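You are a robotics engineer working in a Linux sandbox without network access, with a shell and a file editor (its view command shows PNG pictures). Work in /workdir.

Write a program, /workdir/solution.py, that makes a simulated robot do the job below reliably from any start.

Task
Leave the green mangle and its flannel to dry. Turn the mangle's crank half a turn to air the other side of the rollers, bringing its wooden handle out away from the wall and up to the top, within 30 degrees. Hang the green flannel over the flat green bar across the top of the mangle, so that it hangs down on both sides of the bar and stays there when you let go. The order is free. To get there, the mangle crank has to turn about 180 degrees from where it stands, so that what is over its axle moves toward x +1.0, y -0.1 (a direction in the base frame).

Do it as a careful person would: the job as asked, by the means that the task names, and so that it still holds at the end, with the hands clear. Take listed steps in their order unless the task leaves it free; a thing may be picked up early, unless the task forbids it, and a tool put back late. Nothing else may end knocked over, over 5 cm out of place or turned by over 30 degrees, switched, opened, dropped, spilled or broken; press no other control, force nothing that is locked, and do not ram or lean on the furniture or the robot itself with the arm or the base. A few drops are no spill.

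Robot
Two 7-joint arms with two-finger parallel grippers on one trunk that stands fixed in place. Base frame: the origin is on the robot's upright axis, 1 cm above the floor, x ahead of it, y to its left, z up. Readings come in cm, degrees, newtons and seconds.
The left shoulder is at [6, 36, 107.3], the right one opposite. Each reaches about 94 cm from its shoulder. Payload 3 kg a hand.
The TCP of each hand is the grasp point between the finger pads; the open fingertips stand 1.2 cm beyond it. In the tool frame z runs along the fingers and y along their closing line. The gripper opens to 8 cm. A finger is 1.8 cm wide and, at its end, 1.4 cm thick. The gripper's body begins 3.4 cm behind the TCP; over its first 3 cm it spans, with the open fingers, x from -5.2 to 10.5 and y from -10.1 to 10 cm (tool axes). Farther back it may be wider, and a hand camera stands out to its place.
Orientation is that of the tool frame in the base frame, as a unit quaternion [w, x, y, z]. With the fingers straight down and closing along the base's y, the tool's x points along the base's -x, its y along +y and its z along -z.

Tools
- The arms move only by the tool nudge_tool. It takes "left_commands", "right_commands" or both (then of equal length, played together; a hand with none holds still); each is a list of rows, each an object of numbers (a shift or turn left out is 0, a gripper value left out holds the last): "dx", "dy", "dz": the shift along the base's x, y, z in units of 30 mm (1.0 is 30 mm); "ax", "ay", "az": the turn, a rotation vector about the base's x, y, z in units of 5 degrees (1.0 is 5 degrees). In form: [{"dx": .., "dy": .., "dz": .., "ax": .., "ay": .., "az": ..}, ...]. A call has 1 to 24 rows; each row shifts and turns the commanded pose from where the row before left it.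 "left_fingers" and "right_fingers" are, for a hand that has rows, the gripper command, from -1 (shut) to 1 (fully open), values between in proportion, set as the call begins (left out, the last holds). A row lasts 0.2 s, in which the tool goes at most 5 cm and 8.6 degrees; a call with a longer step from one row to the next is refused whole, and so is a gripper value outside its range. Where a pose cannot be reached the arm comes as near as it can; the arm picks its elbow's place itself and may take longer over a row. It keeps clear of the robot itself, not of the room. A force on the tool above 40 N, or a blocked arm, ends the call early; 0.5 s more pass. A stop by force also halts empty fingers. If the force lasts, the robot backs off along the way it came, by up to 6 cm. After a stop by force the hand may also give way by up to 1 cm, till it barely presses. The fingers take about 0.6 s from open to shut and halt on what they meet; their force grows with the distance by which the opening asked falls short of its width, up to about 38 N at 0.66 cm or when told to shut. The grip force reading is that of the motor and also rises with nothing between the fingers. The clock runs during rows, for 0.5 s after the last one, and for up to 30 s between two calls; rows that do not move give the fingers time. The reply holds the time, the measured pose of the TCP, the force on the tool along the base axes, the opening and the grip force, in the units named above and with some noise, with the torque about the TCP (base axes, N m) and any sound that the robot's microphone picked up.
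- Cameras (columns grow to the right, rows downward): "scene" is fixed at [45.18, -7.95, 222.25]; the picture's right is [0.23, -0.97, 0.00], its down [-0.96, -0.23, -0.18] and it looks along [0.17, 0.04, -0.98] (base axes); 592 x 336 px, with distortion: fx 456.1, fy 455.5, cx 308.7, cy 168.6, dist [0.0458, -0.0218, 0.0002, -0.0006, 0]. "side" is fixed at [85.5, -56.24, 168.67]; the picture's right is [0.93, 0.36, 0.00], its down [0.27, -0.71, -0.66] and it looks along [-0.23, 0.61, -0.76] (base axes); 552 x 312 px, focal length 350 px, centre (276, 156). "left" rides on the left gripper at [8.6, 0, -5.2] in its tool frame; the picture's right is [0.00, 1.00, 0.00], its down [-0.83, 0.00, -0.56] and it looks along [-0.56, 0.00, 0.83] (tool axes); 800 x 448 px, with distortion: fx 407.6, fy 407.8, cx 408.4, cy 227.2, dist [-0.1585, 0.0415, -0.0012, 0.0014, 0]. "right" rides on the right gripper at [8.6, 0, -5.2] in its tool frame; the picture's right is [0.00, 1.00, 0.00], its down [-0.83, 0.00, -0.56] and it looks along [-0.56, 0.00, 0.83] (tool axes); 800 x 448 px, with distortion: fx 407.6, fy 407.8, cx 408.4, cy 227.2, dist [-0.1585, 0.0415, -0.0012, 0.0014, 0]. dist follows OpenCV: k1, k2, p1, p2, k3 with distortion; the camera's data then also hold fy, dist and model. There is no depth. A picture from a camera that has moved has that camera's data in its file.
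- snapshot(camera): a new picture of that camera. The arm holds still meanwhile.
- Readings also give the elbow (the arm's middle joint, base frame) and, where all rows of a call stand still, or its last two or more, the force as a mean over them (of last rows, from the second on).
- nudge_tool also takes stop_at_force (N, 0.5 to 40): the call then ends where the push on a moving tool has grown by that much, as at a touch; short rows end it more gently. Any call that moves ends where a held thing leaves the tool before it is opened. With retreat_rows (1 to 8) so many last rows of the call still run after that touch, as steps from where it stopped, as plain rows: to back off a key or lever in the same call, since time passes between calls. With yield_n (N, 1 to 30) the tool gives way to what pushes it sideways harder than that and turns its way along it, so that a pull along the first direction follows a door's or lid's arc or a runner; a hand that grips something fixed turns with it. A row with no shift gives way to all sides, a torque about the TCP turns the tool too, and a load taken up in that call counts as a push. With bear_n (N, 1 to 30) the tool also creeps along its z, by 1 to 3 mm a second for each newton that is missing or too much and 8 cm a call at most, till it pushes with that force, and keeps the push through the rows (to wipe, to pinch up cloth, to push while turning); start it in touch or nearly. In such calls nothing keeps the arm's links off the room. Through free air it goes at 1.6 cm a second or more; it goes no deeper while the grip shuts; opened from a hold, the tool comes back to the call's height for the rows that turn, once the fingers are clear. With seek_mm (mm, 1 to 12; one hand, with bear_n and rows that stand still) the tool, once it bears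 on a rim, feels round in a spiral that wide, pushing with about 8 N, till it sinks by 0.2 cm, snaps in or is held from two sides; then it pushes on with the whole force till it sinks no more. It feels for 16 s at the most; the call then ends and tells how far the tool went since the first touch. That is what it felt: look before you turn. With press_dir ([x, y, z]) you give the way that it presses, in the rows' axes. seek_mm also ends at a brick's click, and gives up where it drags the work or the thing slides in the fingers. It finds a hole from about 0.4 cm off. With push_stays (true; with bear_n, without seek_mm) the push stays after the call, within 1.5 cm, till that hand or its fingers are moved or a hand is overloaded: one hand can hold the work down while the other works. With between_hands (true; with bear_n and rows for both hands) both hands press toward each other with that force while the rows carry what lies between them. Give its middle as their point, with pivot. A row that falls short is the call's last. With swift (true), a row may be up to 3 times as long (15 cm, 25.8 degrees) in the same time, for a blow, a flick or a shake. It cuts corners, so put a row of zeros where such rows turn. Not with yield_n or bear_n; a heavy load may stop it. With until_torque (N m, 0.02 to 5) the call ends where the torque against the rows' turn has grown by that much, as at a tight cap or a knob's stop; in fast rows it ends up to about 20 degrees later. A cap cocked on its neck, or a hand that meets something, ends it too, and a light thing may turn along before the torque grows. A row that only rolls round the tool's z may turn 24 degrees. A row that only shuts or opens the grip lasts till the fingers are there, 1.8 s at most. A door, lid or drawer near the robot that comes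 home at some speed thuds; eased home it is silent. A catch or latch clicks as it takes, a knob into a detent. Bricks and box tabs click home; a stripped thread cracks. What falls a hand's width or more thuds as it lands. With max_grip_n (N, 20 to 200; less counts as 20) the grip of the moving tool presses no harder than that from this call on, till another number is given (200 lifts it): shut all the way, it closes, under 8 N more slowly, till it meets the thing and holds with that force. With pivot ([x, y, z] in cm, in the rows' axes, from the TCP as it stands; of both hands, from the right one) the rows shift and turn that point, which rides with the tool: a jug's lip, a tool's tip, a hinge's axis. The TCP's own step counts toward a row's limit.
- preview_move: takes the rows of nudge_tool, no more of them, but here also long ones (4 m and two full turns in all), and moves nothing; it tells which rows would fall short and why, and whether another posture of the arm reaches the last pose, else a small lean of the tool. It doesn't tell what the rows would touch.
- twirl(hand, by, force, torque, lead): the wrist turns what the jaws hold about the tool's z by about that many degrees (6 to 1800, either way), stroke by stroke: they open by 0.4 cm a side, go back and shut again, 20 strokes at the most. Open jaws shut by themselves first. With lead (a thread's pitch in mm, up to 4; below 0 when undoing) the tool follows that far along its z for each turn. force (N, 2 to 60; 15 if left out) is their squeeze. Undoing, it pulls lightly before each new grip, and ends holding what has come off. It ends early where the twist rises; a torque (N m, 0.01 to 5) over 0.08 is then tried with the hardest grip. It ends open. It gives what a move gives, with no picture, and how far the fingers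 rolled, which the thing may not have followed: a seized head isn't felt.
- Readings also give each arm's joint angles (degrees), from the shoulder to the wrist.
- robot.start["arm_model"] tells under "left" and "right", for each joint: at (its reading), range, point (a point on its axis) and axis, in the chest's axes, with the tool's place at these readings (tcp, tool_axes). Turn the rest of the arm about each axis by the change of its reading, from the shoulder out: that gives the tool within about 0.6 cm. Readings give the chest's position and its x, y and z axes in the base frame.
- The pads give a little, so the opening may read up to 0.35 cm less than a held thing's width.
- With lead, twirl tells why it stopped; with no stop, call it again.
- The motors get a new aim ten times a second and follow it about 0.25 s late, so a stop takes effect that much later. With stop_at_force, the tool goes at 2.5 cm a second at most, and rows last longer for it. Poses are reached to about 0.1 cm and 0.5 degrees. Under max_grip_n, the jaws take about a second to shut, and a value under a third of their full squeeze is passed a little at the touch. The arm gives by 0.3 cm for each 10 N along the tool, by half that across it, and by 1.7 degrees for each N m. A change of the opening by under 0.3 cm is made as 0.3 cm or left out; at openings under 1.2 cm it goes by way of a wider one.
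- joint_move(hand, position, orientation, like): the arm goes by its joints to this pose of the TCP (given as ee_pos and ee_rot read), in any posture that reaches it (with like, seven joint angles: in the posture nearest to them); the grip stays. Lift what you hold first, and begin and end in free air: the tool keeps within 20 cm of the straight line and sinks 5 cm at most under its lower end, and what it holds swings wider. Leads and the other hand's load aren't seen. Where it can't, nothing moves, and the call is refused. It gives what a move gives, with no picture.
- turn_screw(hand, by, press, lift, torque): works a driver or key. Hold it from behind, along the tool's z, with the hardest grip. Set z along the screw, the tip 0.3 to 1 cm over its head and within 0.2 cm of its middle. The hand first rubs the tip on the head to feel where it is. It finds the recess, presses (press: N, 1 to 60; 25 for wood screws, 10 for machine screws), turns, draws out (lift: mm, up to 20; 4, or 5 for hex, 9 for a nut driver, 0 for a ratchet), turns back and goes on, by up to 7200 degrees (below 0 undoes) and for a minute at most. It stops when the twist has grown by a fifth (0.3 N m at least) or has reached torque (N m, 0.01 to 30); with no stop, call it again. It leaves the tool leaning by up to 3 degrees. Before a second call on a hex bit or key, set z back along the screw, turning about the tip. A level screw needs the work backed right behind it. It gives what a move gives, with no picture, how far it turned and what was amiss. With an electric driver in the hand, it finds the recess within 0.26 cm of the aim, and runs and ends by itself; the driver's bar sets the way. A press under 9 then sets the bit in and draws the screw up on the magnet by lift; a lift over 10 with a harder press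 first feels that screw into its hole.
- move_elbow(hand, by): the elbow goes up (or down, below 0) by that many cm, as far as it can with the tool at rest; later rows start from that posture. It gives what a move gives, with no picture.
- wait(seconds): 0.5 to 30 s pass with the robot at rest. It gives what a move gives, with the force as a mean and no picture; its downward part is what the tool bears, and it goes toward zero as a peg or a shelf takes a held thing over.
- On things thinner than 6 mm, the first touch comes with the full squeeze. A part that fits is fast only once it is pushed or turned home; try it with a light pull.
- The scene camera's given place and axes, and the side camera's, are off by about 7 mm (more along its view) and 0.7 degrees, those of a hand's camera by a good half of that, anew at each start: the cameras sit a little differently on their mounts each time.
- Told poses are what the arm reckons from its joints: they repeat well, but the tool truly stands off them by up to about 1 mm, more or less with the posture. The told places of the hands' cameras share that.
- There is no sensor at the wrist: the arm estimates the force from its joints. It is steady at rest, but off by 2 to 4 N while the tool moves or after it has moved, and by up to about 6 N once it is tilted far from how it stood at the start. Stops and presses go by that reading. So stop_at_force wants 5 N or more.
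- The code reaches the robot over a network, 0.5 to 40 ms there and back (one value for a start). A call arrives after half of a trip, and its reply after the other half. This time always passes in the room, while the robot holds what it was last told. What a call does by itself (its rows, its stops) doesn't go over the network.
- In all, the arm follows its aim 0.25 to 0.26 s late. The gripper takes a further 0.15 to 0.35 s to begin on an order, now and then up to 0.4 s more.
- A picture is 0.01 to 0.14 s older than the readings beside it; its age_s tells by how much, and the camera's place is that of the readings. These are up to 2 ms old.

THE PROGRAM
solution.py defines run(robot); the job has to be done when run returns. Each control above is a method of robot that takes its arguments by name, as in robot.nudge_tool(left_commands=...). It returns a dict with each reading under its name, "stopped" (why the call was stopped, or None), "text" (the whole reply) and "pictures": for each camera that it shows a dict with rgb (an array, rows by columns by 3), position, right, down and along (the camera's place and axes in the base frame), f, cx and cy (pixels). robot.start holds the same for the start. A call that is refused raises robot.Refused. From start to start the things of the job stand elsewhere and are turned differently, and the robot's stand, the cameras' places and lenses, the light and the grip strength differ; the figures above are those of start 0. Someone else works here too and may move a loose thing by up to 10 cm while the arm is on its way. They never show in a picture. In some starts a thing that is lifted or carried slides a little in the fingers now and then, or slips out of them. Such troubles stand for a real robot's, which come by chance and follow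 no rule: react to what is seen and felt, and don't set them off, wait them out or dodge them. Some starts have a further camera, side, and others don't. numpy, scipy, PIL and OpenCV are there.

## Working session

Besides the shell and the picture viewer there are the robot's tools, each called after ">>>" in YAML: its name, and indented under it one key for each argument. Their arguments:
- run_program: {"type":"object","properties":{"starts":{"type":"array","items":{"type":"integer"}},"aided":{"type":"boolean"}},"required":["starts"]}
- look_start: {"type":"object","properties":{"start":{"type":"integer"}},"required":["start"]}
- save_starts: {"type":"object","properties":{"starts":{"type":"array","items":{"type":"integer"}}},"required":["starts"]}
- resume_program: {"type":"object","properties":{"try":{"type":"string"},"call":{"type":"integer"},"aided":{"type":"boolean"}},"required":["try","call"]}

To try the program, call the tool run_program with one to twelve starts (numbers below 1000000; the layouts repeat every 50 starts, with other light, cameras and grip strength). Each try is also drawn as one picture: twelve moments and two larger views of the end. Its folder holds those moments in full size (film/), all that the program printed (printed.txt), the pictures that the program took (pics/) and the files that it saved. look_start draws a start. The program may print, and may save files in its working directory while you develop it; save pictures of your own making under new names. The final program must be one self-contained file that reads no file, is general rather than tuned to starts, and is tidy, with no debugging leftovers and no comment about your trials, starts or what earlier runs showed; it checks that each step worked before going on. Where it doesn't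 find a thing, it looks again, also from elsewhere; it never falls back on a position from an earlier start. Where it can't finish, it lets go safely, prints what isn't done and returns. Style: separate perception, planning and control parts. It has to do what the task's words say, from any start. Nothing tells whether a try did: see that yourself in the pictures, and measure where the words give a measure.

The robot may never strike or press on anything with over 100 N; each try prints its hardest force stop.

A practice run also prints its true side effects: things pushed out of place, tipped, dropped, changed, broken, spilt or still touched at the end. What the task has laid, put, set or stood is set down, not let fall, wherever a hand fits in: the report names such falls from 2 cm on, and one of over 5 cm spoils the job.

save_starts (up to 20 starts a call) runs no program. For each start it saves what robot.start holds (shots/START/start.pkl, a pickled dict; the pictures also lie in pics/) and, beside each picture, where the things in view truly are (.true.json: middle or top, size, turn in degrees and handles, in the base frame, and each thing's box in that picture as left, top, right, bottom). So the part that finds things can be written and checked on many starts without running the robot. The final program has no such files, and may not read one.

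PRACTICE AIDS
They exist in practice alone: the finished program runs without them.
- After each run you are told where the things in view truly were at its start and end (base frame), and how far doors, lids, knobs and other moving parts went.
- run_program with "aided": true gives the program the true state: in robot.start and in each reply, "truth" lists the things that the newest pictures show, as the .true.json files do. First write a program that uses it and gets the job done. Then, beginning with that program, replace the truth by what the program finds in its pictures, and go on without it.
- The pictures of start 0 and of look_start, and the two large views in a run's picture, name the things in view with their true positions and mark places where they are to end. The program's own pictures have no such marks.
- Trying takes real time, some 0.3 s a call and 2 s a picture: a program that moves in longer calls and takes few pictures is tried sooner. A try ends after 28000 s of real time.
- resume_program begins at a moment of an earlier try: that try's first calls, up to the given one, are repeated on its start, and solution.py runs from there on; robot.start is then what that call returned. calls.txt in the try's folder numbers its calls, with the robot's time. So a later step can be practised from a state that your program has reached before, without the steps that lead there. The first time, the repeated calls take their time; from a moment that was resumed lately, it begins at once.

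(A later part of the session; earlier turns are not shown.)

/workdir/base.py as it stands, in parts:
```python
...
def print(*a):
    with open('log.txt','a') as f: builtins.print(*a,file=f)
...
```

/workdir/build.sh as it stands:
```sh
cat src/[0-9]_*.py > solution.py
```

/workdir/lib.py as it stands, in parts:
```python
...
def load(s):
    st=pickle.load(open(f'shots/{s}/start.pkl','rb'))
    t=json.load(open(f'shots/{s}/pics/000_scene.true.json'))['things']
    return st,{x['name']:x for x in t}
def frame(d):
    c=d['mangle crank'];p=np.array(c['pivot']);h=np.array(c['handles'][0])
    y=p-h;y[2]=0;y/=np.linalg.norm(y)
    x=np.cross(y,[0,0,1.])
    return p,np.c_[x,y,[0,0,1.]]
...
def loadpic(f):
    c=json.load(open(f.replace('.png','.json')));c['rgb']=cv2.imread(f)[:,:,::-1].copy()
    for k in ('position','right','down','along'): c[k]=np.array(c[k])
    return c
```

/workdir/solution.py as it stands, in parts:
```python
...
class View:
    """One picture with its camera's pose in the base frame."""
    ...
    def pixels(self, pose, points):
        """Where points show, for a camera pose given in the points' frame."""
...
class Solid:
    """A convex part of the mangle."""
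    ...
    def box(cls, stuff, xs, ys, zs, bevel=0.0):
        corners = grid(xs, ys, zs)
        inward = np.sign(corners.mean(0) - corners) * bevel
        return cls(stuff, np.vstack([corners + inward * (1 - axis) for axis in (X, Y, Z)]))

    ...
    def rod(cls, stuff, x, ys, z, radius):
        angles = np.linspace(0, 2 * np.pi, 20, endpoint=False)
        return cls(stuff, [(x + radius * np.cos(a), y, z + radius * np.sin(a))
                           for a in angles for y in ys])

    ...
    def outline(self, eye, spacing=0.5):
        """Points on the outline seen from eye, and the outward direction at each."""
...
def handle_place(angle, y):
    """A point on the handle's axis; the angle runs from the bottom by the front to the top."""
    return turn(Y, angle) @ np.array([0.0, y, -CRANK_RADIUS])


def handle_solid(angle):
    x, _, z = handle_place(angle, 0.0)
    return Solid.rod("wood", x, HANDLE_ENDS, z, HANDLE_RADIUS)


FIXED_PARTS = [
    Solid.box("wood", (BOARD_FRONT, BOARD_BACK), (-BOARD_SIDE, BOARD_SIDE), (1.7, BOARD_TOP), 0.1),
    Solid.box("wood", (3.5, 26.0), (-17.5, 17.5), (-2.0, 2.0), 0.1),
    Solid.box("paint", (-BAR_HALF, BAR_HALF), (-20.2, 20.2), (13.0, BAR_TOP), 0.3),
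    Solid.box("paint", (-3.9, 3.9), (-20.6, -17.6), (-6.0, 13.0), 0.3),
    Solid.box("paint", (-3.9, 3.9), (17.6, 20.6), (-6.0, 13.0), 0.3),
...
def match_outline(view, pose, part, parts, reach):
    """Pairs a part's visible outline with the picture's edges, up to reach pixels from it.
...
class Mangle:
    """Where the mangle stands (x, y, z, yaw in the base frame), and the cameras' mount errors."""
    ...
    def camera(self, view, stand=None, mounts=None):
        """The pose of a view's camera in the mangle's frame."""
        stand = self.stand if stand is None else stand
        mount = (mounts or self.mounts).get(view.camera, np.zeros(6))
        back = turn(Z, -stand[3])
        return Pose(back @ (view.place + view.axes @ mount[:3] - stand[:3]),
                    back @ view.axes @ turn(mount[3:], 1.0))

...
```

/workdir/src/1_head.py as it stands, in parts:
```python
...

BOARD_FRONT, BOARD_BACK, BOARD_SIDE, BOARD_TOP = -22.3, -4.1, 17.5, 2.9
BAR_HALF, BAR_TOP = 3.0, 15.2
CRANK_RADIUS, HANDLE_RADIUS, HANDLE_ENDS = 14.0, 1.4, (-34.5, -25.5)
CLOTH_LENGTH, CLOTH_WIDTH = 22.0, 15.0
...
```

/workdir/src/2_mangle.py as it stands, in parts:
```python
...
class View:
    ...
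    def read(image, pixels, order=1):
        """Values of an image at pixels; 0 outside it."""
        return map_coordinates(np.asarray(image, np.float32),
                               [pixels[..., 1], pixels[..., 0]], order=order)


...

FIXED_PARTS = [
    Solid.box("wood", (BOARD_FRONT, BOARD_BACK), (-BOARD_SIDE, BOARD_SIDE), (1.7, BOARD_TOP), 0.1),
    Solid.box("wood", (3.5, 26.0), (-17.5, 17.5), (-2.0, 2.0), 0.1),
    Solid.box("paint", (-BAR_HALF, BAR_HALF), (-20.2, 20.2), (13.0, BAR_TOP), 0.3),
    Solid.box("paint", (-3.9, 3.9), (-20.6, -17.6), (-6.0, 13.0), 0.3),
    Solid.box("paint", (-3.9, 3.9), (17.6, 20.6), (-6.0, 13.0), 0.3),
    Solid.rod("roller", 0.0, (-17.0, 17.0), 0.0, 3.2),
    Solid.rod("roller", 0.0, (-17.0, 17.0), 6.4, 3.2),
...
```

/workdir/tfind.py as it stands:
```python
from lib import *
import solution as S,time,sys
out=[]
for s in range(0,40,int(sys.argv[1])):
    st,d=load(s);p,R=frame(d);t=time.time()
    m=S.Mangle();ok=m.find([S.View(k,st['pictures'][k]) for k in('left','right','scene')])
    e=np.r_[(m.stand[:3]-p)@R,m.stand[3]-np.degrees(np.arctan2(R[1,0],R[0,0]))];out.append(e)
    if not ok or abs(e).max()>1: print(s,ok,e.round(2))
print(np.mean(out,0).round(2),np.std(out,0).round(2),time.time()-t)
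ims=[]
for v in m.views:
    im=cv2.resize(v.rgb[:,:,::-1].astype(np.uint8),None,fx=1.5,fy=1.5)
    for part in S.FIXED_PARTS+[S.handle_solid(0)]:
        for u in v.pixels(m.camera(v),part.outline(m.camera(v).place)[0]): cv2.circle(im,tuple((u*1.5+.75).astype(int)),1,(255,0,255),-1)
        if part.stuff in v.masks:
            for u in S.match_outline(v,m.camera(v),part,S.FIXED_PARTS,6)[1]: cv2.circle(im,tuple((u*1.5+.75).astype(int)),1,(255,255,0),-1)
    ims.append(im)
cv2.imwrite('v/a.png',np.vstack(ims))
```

View /workdir/v/m.png

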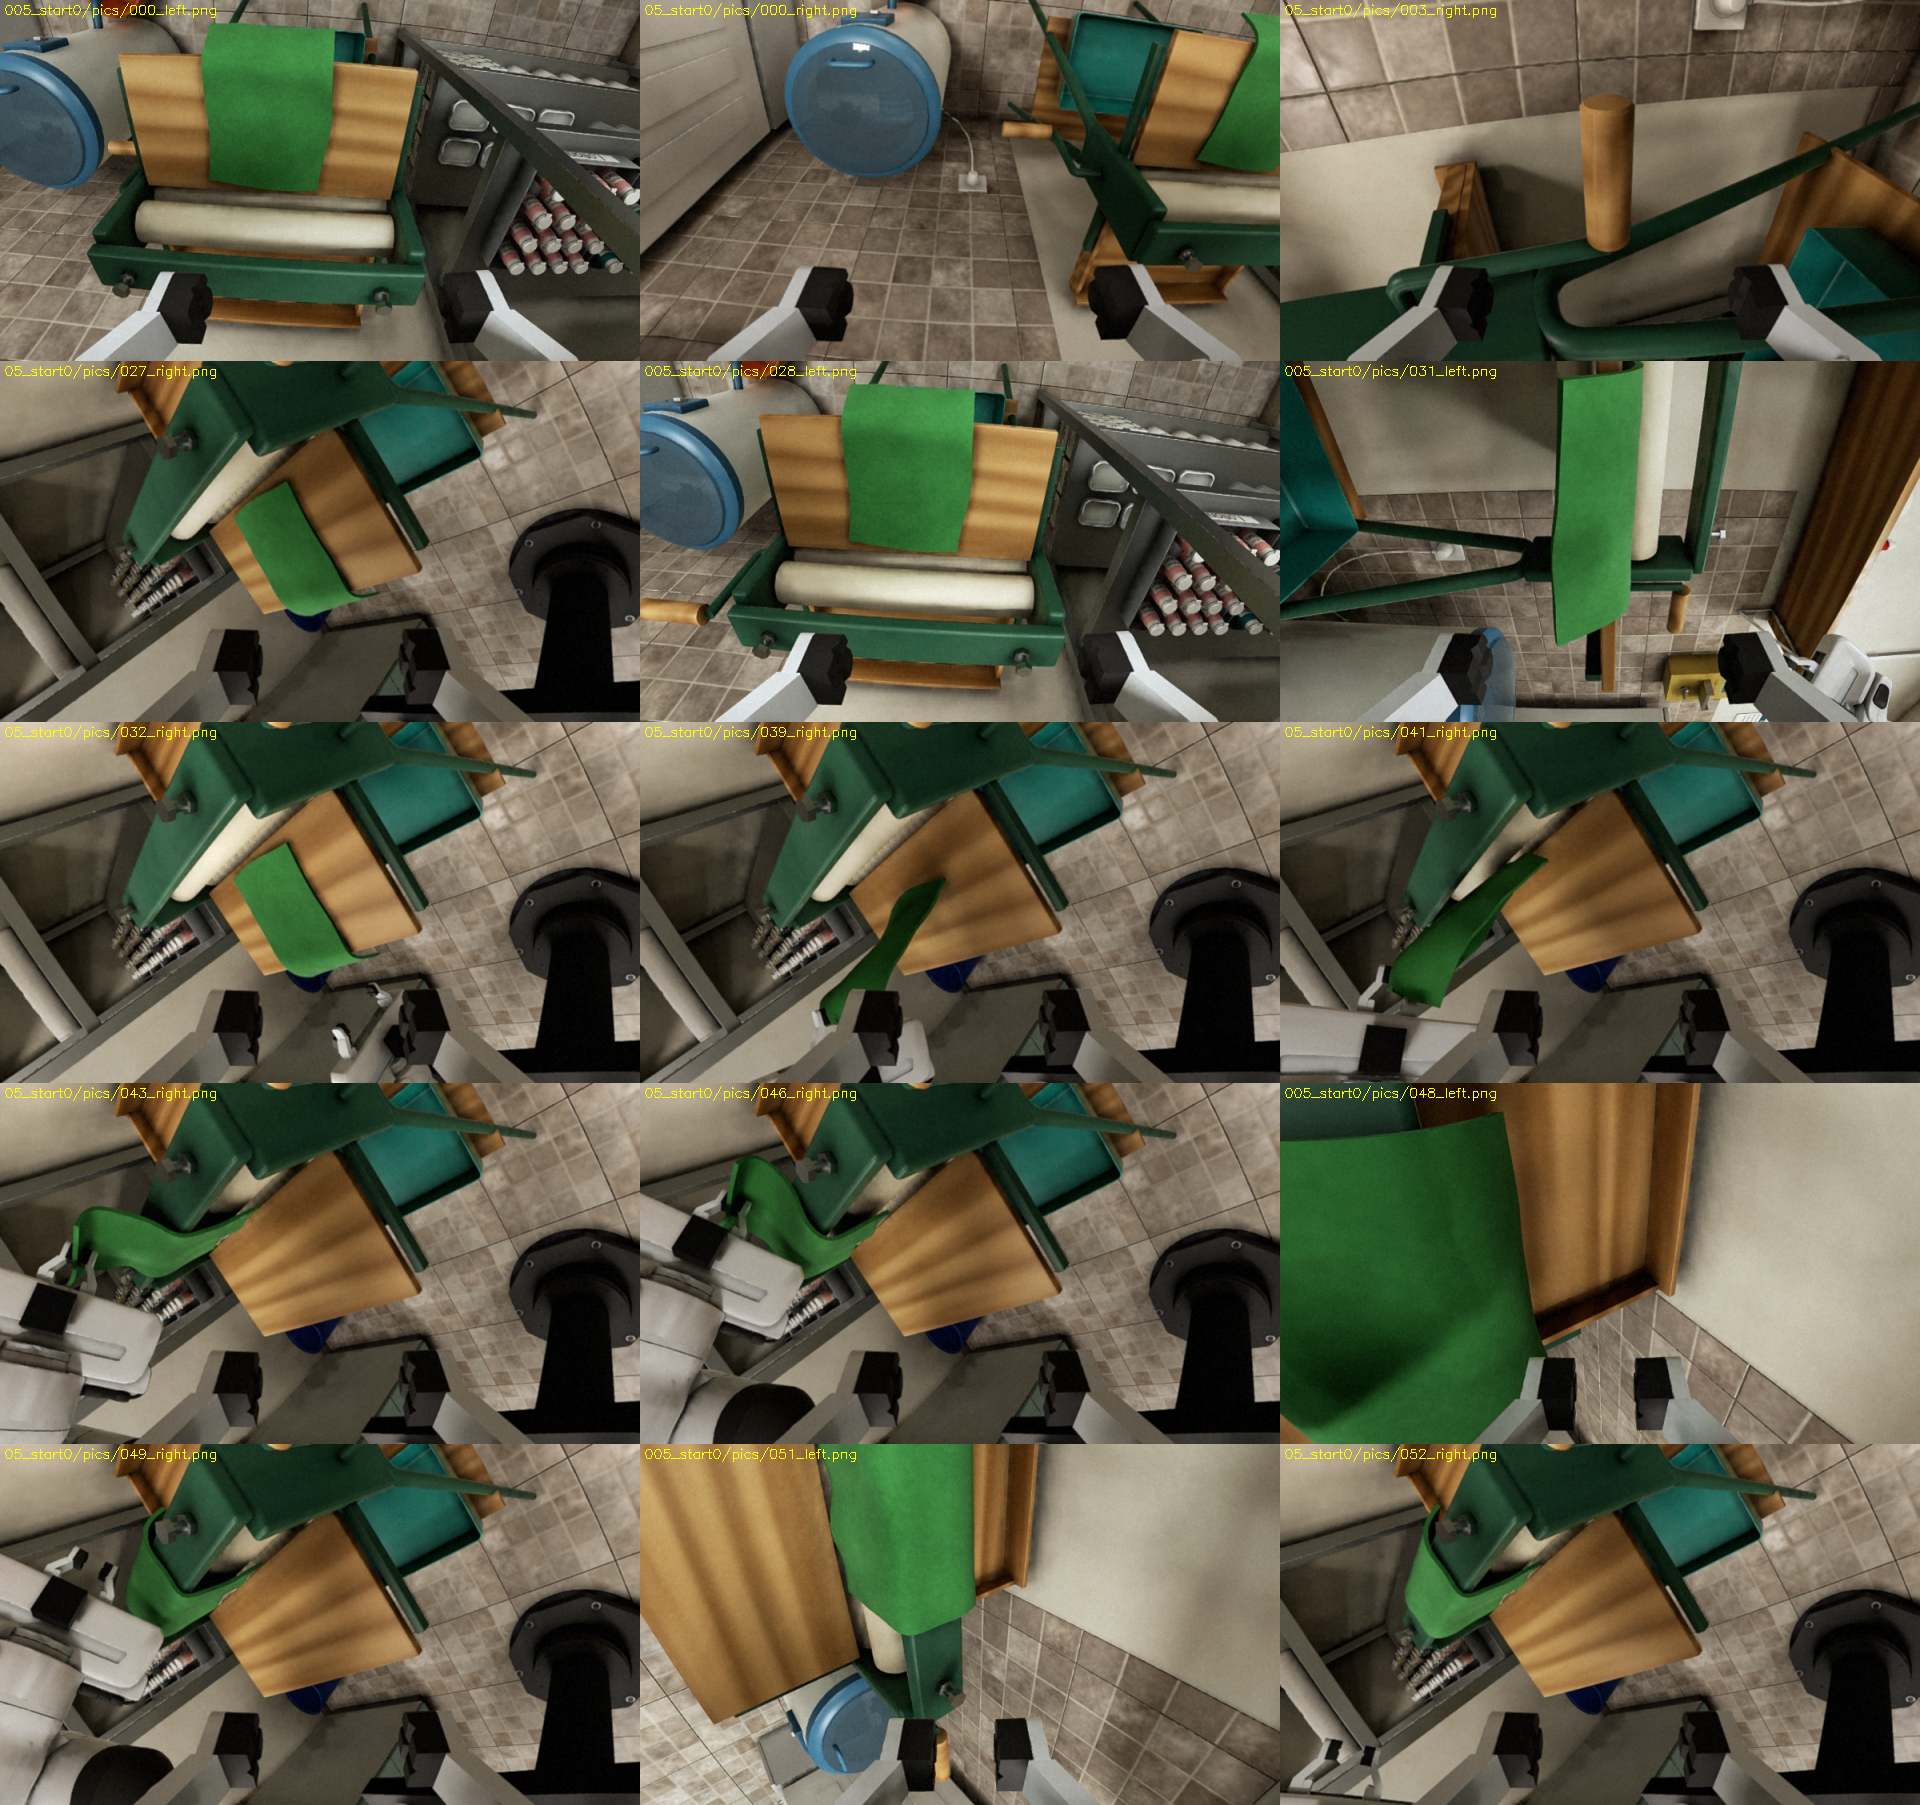

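```bash
cd /workdir && cat > dims.py <<'EOF'
from lib import *
import solution as S,glob,sys
from scipy.optimize import least_squares
from multiprocessing import Pool
def one(s):
    st,d=load(s);p,R=frame(d)
    fs=sorted(glob.glob(f'runs/005_start{s}/pics/*_left.png')+glob.glob(f'runs/005_start{s}/pics/*_right.png'))
    fs=fs[:6]+fs[-2:]
    m=S.Mangle();m.stand=np.r_[p,np.degrees(np.arctan2(R[1,0],R[0,0]))]
    views=[S.View('left' if 'left' in f else 'right',loadpic(f)) for f in fs]
    for reach in (12,6,4):
        M=[]
        for i,v in enumerate(views):
            parts=S.FIXED_PARTS+[S.handle_solid(0 if i<3 else 179.5)]
            for j,part in enumerate(parts):
                if part.stuff in v.masks:
                    a=S.match_outline(v,m.camera(v),part,parts,reach)
                    if len(a[0]): M.append((v,j,part,*a[:3]))
        def res(x,raw=False):
            mo={'left':x[:6],'right':x[6:]}
            e=[((v.pixels(m.camera(v,None,mo),P)-E)*N).sum(1) for v,j,_,P,E,N in M]
            if raw: return e
            e=np.concatenate([a for a,b in zip(e,M) if b[1]!=1])
            return np.r_[.3*np.sign(e)*np.sqrt(np.log1p(e*e)),x/.25]
        x=least_squares(res,np.r_[m.mounts['left'],m.mounts['right']]).x
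        m.mounts={'left':x[:6],'right':x[6:]}
    rows=[]
    for e,(v,j,part,P,E,N) in zip(res(x,True),M):
        c=m.camera(v);u=v.pixels(c,P);mid=part.corners.mean(0);lo,hi=part.corners.min(0),part.corners.max(0)
        J=np.zeros((len(P),6))
        for k in range(3):
            g=((v.pixels(c,P+.01*np.eye(3)[k])-u)*N).sum(1)/.01
            t=(P[:,k]-lo[k])/(hi[k]-lo[k])
            J[:,2*k]=g*(1-t);J[:,2*k+1]=g*t
        rows.append((j,J,e))
    return rows,x
if __name__=='__main__':
    out=Pool(6).map(one,[0,1,2,3,5,6,7,28,29,34])
    print(np.mean([o[1] for o in out],0).round(2));print(np.std([o[1] for o in out],0).round(2))
    rows=sum([o[0] for o in out],[])
    for j,part in enumerate(S.FIXED_PARTS+[S.handle_solid(0)]):
        r=[a for a in rows if a[0]==j]
        if not r: continue
        J=np.vstack([a[1] for a in r]);e=np.concatenate([a[2] for a in r])
        x=least_squares(lambda x:np.r_[J@x+e,x*3],np.zeros(6),loss='cauchy').x
        print(j,len(e),np.c_[part.corners.min(0),part.corners.max(0)].ravel().round(2),x.round(2),np.median(abs(e)).round(2),np.median(abs(J@x+e)).round(2),np.sqrt((J**2).sum(0)).round())
EOF
nproc; time python3 dims.py
```

```text
2
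[ 0.18 -0.28 -0.02  0.05  0.11 -0.25 -0.08  0.21  0.33 -0.13  0.04 -0.5 ]
[0.23 0.22 0.41 0.22 0.19 0.19 0.16 0.17 0.29 0.18 0.21 0.26]
0 8695 [-22.3  -4.1 -17.5  17.5   1.7   2.9] [-0.    0.11 -0.   -0.02 -0.01 -0.11] 0.83 0.78 [357. 456. 388. 247. 285. 392.]
1 1849 [  3.5  26.  -17.5  17.5  -2.    2. ] [-0.01  1.11  0.3  -0.05 -0.18  0.28] 1.89 1.04 [  0.  55. 169. 134.  83. 195.]
2 6606 [ -3.    3.  -20.2  20.2  13.   15.2] [-0.15 -0.26  0.21 -0.14  0.47  0.33] 1.25 0.73 [404. 435. 138. 154. 241. 478.]
3 1983 [ -3.9   3.9 -20.6 -17.6  -6.   13. ] [-0.45  0.09  0.34 -0.23 -2.04  0.18] 2.28 1.31 [303. 135. 231. 143.  44.  79.]
4 928 [-3.9  3.9 17.6 20.6 -6.  13. ] [-0.84 -0.21 -0.96 -0.53  1.21  0.42] 1.24 0.46 [128.   5.  15. 217.   5.  35.]
7 2396 [ -1.4   1.4 -34.5 -25.5 -15.4 -12.6] [-0.1   0.11  0.41  0.11 -0.03 -0.12] 1.57 1.28 [171. 169.  80. 124. 299. 327.]
real	0m43.308s
user	1m25.305s
sys	0m0.451s
```

```bash
cd /workdir && cat > ov.py <<'EOF'
from lib import *
import solution as S,glob,sys
def draw(m,v,parts,k=1.5,reach=6):
    im=cv2.resize(np.clip(255*(v.rgb[:,:,::-1]/255)**.7,0,255).astype(np.uint8),None,fx=k,fy=k,interpolation=cv2.INTER_CUBIC)
    for part in parts:
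        for u in v.pixels(m.camera(v),part.outline(m.camera(v).place)[0]): cv2.circle(im,tuple(((u+.5)*k).astype(int)),1,(255,0,255),-1)
        if part.stuff in v.masks:
            for u in S.match_outline(v,m.camera(v),part,parts,reach)[1]: cv2.circle(im,tuple(((u+.5)*k).astype(int)),1,(255,255,0),-1)
    return im
if __name__=='__main__':
    s=int(sys.argv[1]);st,d=load(s);p,R=frame(d)
    import dims
    x=dims.one(s)[1];print(x.round(2))
    fs=sorted(glob.glob(f'runs/005_start{s}/pics/*_left.png')+glob.glob(f'runs/005_start{s}/pics/*_right.png'))
    m=S.Mangle();m.stand=np.r_[p,np.degrees(np.arctan2(R[1,0],R[0,0]))];m.mounts={'left':x[:6],'right':x[6:]}
    ims=[draw(m,S.View('left' if 'left' in f else 'right',loadpic(f)),S.FIXED_PARTS+[S.handle_solid(0 if i<3 else 179.5)],1.25) for i,f in enumerate(fs[:6])]
    cv2.imwrite('v/a.png',np.vstack([np.hstack(ims[i:i+2]) for i in (0,2,4)]))
EOF
python3 ov.py 3; python3 -c "
from lib import *
st,d=load(3)
for k,v in d.items(): print(k,{a:b for a,b in v.items() if a not in ('corners','name')})"
```

```text
[-0.19 -0.51  0.34  0.14  0.31 -0.17 -0.35  0.07  0.02 -0.31 -0.18 -0.67]
mangle crank {'centre': [72.6, 9.6, 88.5], 'handles': [[72.8, -18.1, 75.4]], 'moves': 'turns', 'axis': [-0.01, 1.0, 0.0], 'pivot': [72.6, 11.9, 89.4], 'now': 0.0, 'shut_open': [0.0, 360.0], 'box': [214, 116, 291, 337]}
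green flannel {'centre': [56.9, 12.0, 92.1], 'top_z': 93.1, 'own_corners': [[47.7, 4.5, 88.3], [67.0, 3.8, 92.5], [67.7, 18.8, 92.5], [47.3, 19.4, 89.8]], 'lies_open': 1.0, 'box': [266, 189, 379, 284]}
cotton pads pack {'centre': [76.1, 57.3, 124.1], 'size': [6.0, 4.5, 2.2], 'yaw': -91.0, 'tilt': 0, 'foot_top_z': [123.0, 125.2]}
mangle top roller {'centre': [72.6, 11.9, 95.8], 'moves': 'turns', 'axis': [0.01, -1.0, 0.0], 'pivot': [72.6, 11.9, 95.8], 'now': 0.0, 'shut_open': [0.0, 360.0], 'box': [233, 172, 290, 342]}
```

View /workdir/v/a.png

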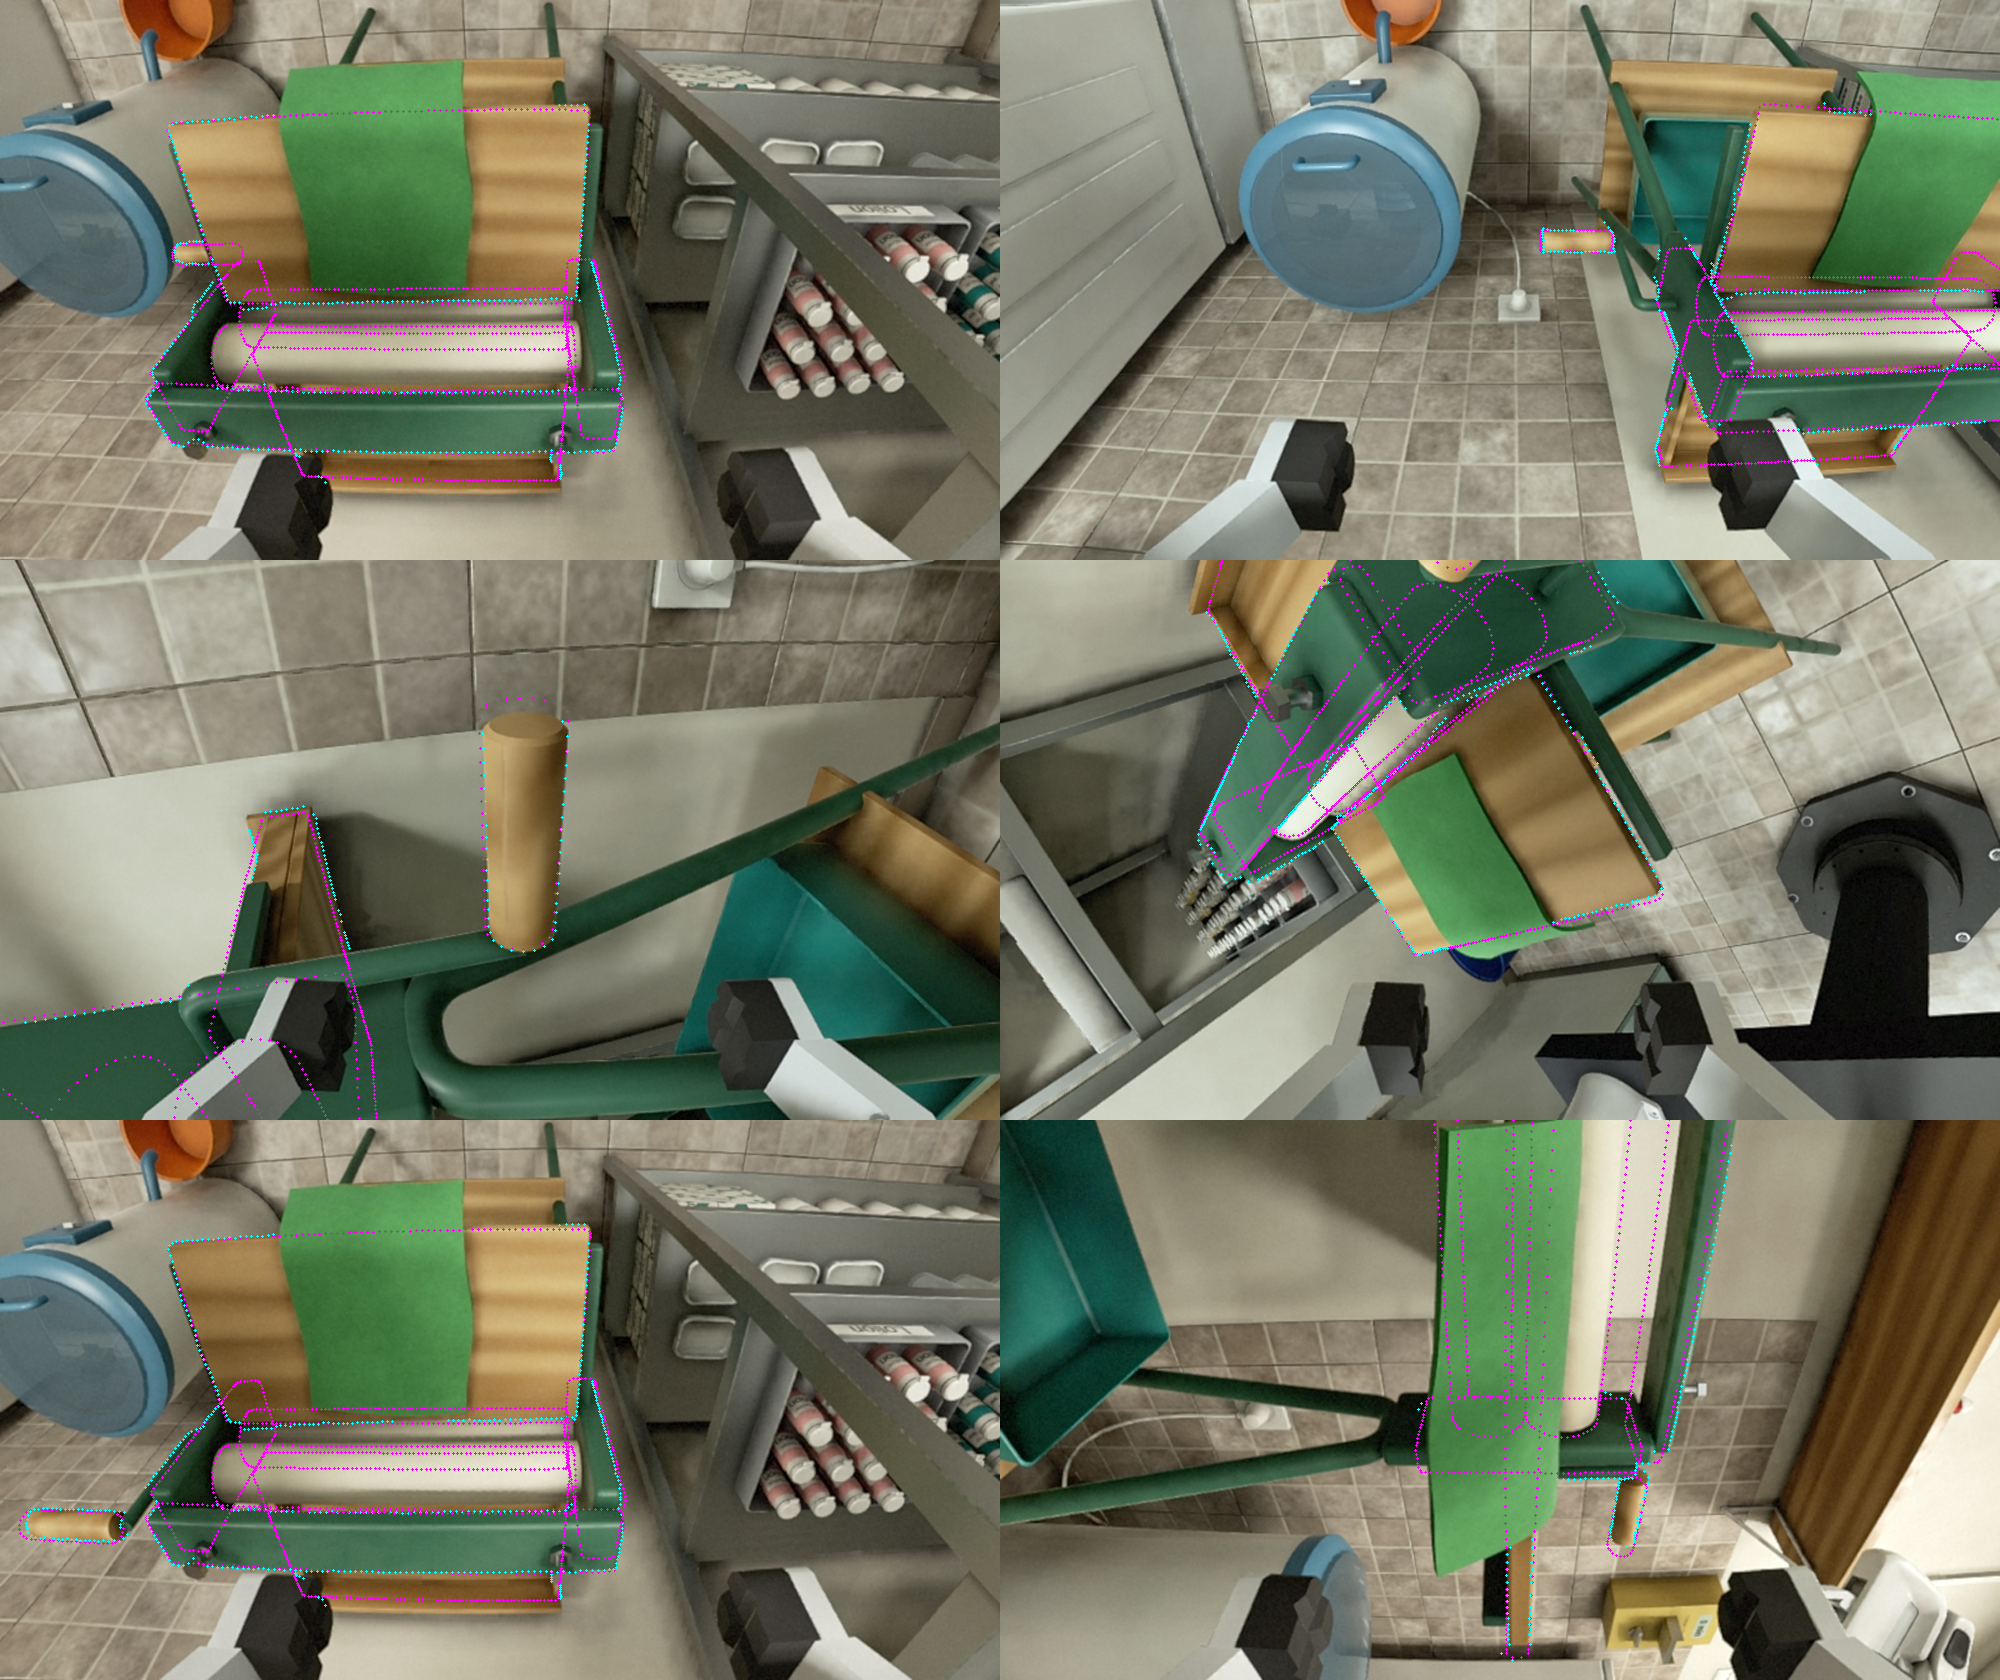

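```bash
cd /workdir && cat > dims2.py <<'EOF'
from lib import *
import solution as S,glob,sys
np.set_printoptions(precision=2,suppress=True,linewidth=200)
starts=[0,1,2,3,5,6,7,28,29,34]
data=[]
for s in starts:
    st,d=load(s);p,R=frame(d)
    fs=sorted(glob.glob(f'runs/005_start{s}/pics/*_left.png')+glob.glob(f'runs/005_start{s}/pics/*_right.png'))
    fs=fs[:6]+fs[-2:]
    m=S.Mangle();m.stand=np.r_[p,np.degrees(np.arctan2(R[1,0],R[0,0]))];m.t=m.stand.copy()
    m.views=[S.View('left' if 'left' in f else 'right',loadpic(f)) for f in fs];m.ang=[0,0,0]+[179.5]*5
    data.append(m)
for s in range(8,28):
    st,d=load(s);p,R=frame(d)
    m=S.Mangle();m.stand=np.r_[p,np.degrees(np.arctan2(R[1,0],R[0,0]))];m.t=m.stand.copy()
    m.views=[S.View(k,st['pictures'][k]) for k in('left','right')];m.ang=[0,0]
    data.append(m)
dims=np.array([[-22.3,-4.0,-17.5,17.5,1.7,2.8],[3.5,27,-17.5,17.5,-2,2.2],[-3,3,-20.2,20.2,13.4,15.4],[-4.2,4.2,-20.4,-17.8,-9.5,13.2],[-4.2,4.2,17.8,20.4,-9.5,13.2],[-1.45,1.45,-34.1,-25.5,-1.45,1.45]])
def parts(a):
    B=lambda st,i,b:S.Solid.box(st,*dims[i].reshape(3,2),b)
    x,_,z=S.handle_place(a,0)
    return [B('wood',0,.15),B('wood',1,.1),B('paint',2,.35),B('paint',3,.35),B('paint',4,.35),S.Solid.rod('wood',x,dims[5,2:4],z,1.45)]+S.FIXED_PARTS[5:]
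for reach in (12,8,5,4,4,3):
    n=36+16*len(data);H=np.zeros((n,n));g=np.zeros(n);E_=[]
    for k,m in enumerate(data):
        for v,ang in zip(m.views,m.ang):
            pp=parts(ang);c=m.camera(v)
            for j,part in enumerate(pp[:6]):
                if j==5 and ang: continue
                P,E,N,_=S.match_outline(v,c,part,pp,reach)
                if not len(P): continue
                u=v.pixels(c,P);e=((u-E)*N).sum(1);lo,hi=part.corners.min(0),part.corners.max(0)
                J=np.zeros((len(P),22))
                for a in range(3):
                    gg=((v.pixels(c,P+.01*np.eye(3)[a])-u)*N).sum(1)/.01
                    t=np.clip(((P[:,a]-lo[a])/(hi[a]-lo[a])-.5)*1.5+.5,0,1)
                    J[:,2*a]=gg*(1-t);J[:,2*a+1]=gg*t
                x=np.r_[m.stand,m.mounts['left'],m.mounts['right']]
                for a in range(16):
                    y=x.copy();y[a]+=.01
                    J[:,6+a]=((v.pixels(m.camera(v,y[:4],{'left':y[4:10],'right':y[10:]}),P)-u)*N).sum(1)/.01
                w=.09/(1+e*e)*(.05 if j==1 else 1);idx=np.r_[6*j:6*j+6,36+16*k:52+16*k]
                H[np.ix_(idx,idx)]+=J.T@(w[:,None]*J);g[idx]+=J.T@(w*e);E_.append(e)
        idx=np.r_[36+16*k:52+16*k];sd=np.r_[[.06]*3,.15,[.25]*12];x=np.r_[m.stand-m.t,m.mounts['left'],m.mounts['right']]
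        H[idx,idx]+=1/sd**2;g[idx]+=x/sd**2
    H[range(36),range(36)]+=10
    def tie(a,b,sg):
        r=np.zeros(n);r[a]=100;r[b]=-sg*100;H[:]+=np.outer(r,r);g[:]+=r*(r[:36]@dims.ravel())
    for a,b,sg in [(2,3,-1),(8,9,-1),(12,13,-1),(14,15,-1),(18,19,-1),(18,24,1),(19,25,1),(20,27,-1),(21,26,-1),(22,28,1),(23,29,1)]: tie(a,b,sg)
    dx=-np.linalg.solve(H,g);dims+=dx[:36].reshape(6,6)
    for k,m in enumerate(data):
        y=dx[36+16*k:52+16*k];m.stand=m.stand+y[:4];m.mounts={'left':m.mounts['left']+y[4:10],'right':m.mounts['right']+y[10:]}
    print(reach,np.median(abs(np.concatenate(E_))).round(2),dx[30:36])
print(dims)
A=np.array([np.r_[m.stand-m.t,m.mounts['left'],m.mounts['right']] for m in data])
print(A[:10].mean(0),A[:10].std(0),A[10:].mean(0),A[10:].std(0),sep='\n')
EOF
time python3 dims2.py
```

```text
12 3.16 [-0.09 -0.05  0.01  0.13  0.02 -0.09]
8 1.5 [-0.06 -0.06  0.    0.1   0.01 -0.08]
5 0.77 [-0.04 -0.06 -0.    0.06  0.01 -0.08]
4 0.58 [-0.03 -0.06 -0.    0.02  0.01 -0.08]
4 0.55 [-0.03 -0.07 -0.    0.01  0.01 -0.07]
3 0.51 [-0.03 -0.07 -0.    0.    0.01 -0.07]
[[-22.03  -3.57 -17.6   17.6    1.58   2.76]
 [  3.5   29.52 -17.39  17.39  -1.95   2.3 ]
 [ -2.96   2.96 -19.99  19.99  13.86  15.9 ]
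 [ -4.34   4.34 -20.03 -17.85 -10.02  13.81]
 [ -4.35   4.34  17.85  20.03 -10.02  13.81]
 [ -1.74   1.08 -34.09 -25.19  -1.38   0.98]]
[ 0.01  0.    0.01  0.06  0.12  0.09 -0.04 -0.11  0.16  0.13 -0.12  0.07 -0.04 -0.02  0.    0.1 ]
[0.04 0.04 0.03 0.07 0.22 0.22 0.4  0.2  0.18 0.2  0.16 0.21 0.38 0.15 0.3  0.19]
[-0.01  0.   -0.   -0.    0.06  0.17 -0.09 -0.08 -0.04 -0.01 -0.06 -0.02  0.09 -0.02 -0.06 -0.04]
[0.02 0.01 0.02 0.05 0.2  0.18 0.41 0.17 0.16 0.18 0.18 0.16 0.26 0.16 0.21 0.16]
real	0m18.815s
user	0m18.368s
sys	0m0.577s
```

```bash
cd /workdir && python3 - <<'EOF'
import re
h=open('src/1_head.py').read()
h=h.replace("-22.3, -4.1, 17.5, 2.9","-22.0, -3.6, 17.6, 2.8").replace("3.0, 15.2","3.0, 15.9").replace("1.4, (-34.5, -25.5)","1.4, (-34.1, -25.2)")
open('src/1_head.py','w').write(h)
m=open('src/2_mangle.py').read()
a=m.index('FIXED_PARTS = [');b=m.index('    Solid.rod("roller", 0.0, (-17.0, 17.0), 0.0')
m=m[:a]+'''FIXED_PARTS = [
    Solid.box("wood", (BOARD_FRONT, BOARD_BACK), (-BOARD_SIDE, BOARD_SIDE), (1.6, BOARD_TOP), 0.15),
    Solid.box("wood", (3.6, 29.5), (-17.4, 17.4), (-2.0, 2.3), 0.1),
    Solid.box("paint", (-BAR_HALF, BAR_HALF), (-20.0, 20.0), (13.9, BAR_TOP), 0.35),
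    Solid.box("paint", (-4.35, 4.35), (-20.0, -17.85), (-10.0, 13.9), 0.35),
    Solid.box("paint", (-4.35, 4.35), (17.85, 20.0), (-10.0, 13.9), 0.35),
'''+m[b:]
open('src/2_mangle.py','w').write(m)
EOF
sh build.sh; python3 tfind.py 1
```

```text
10 True [-1.03  0.01  0.53  0.18]
[-0.18 -0.04 -0.09 -0.02] [0.31 0.25 0.33 0.21] 1.2373054027557373
```

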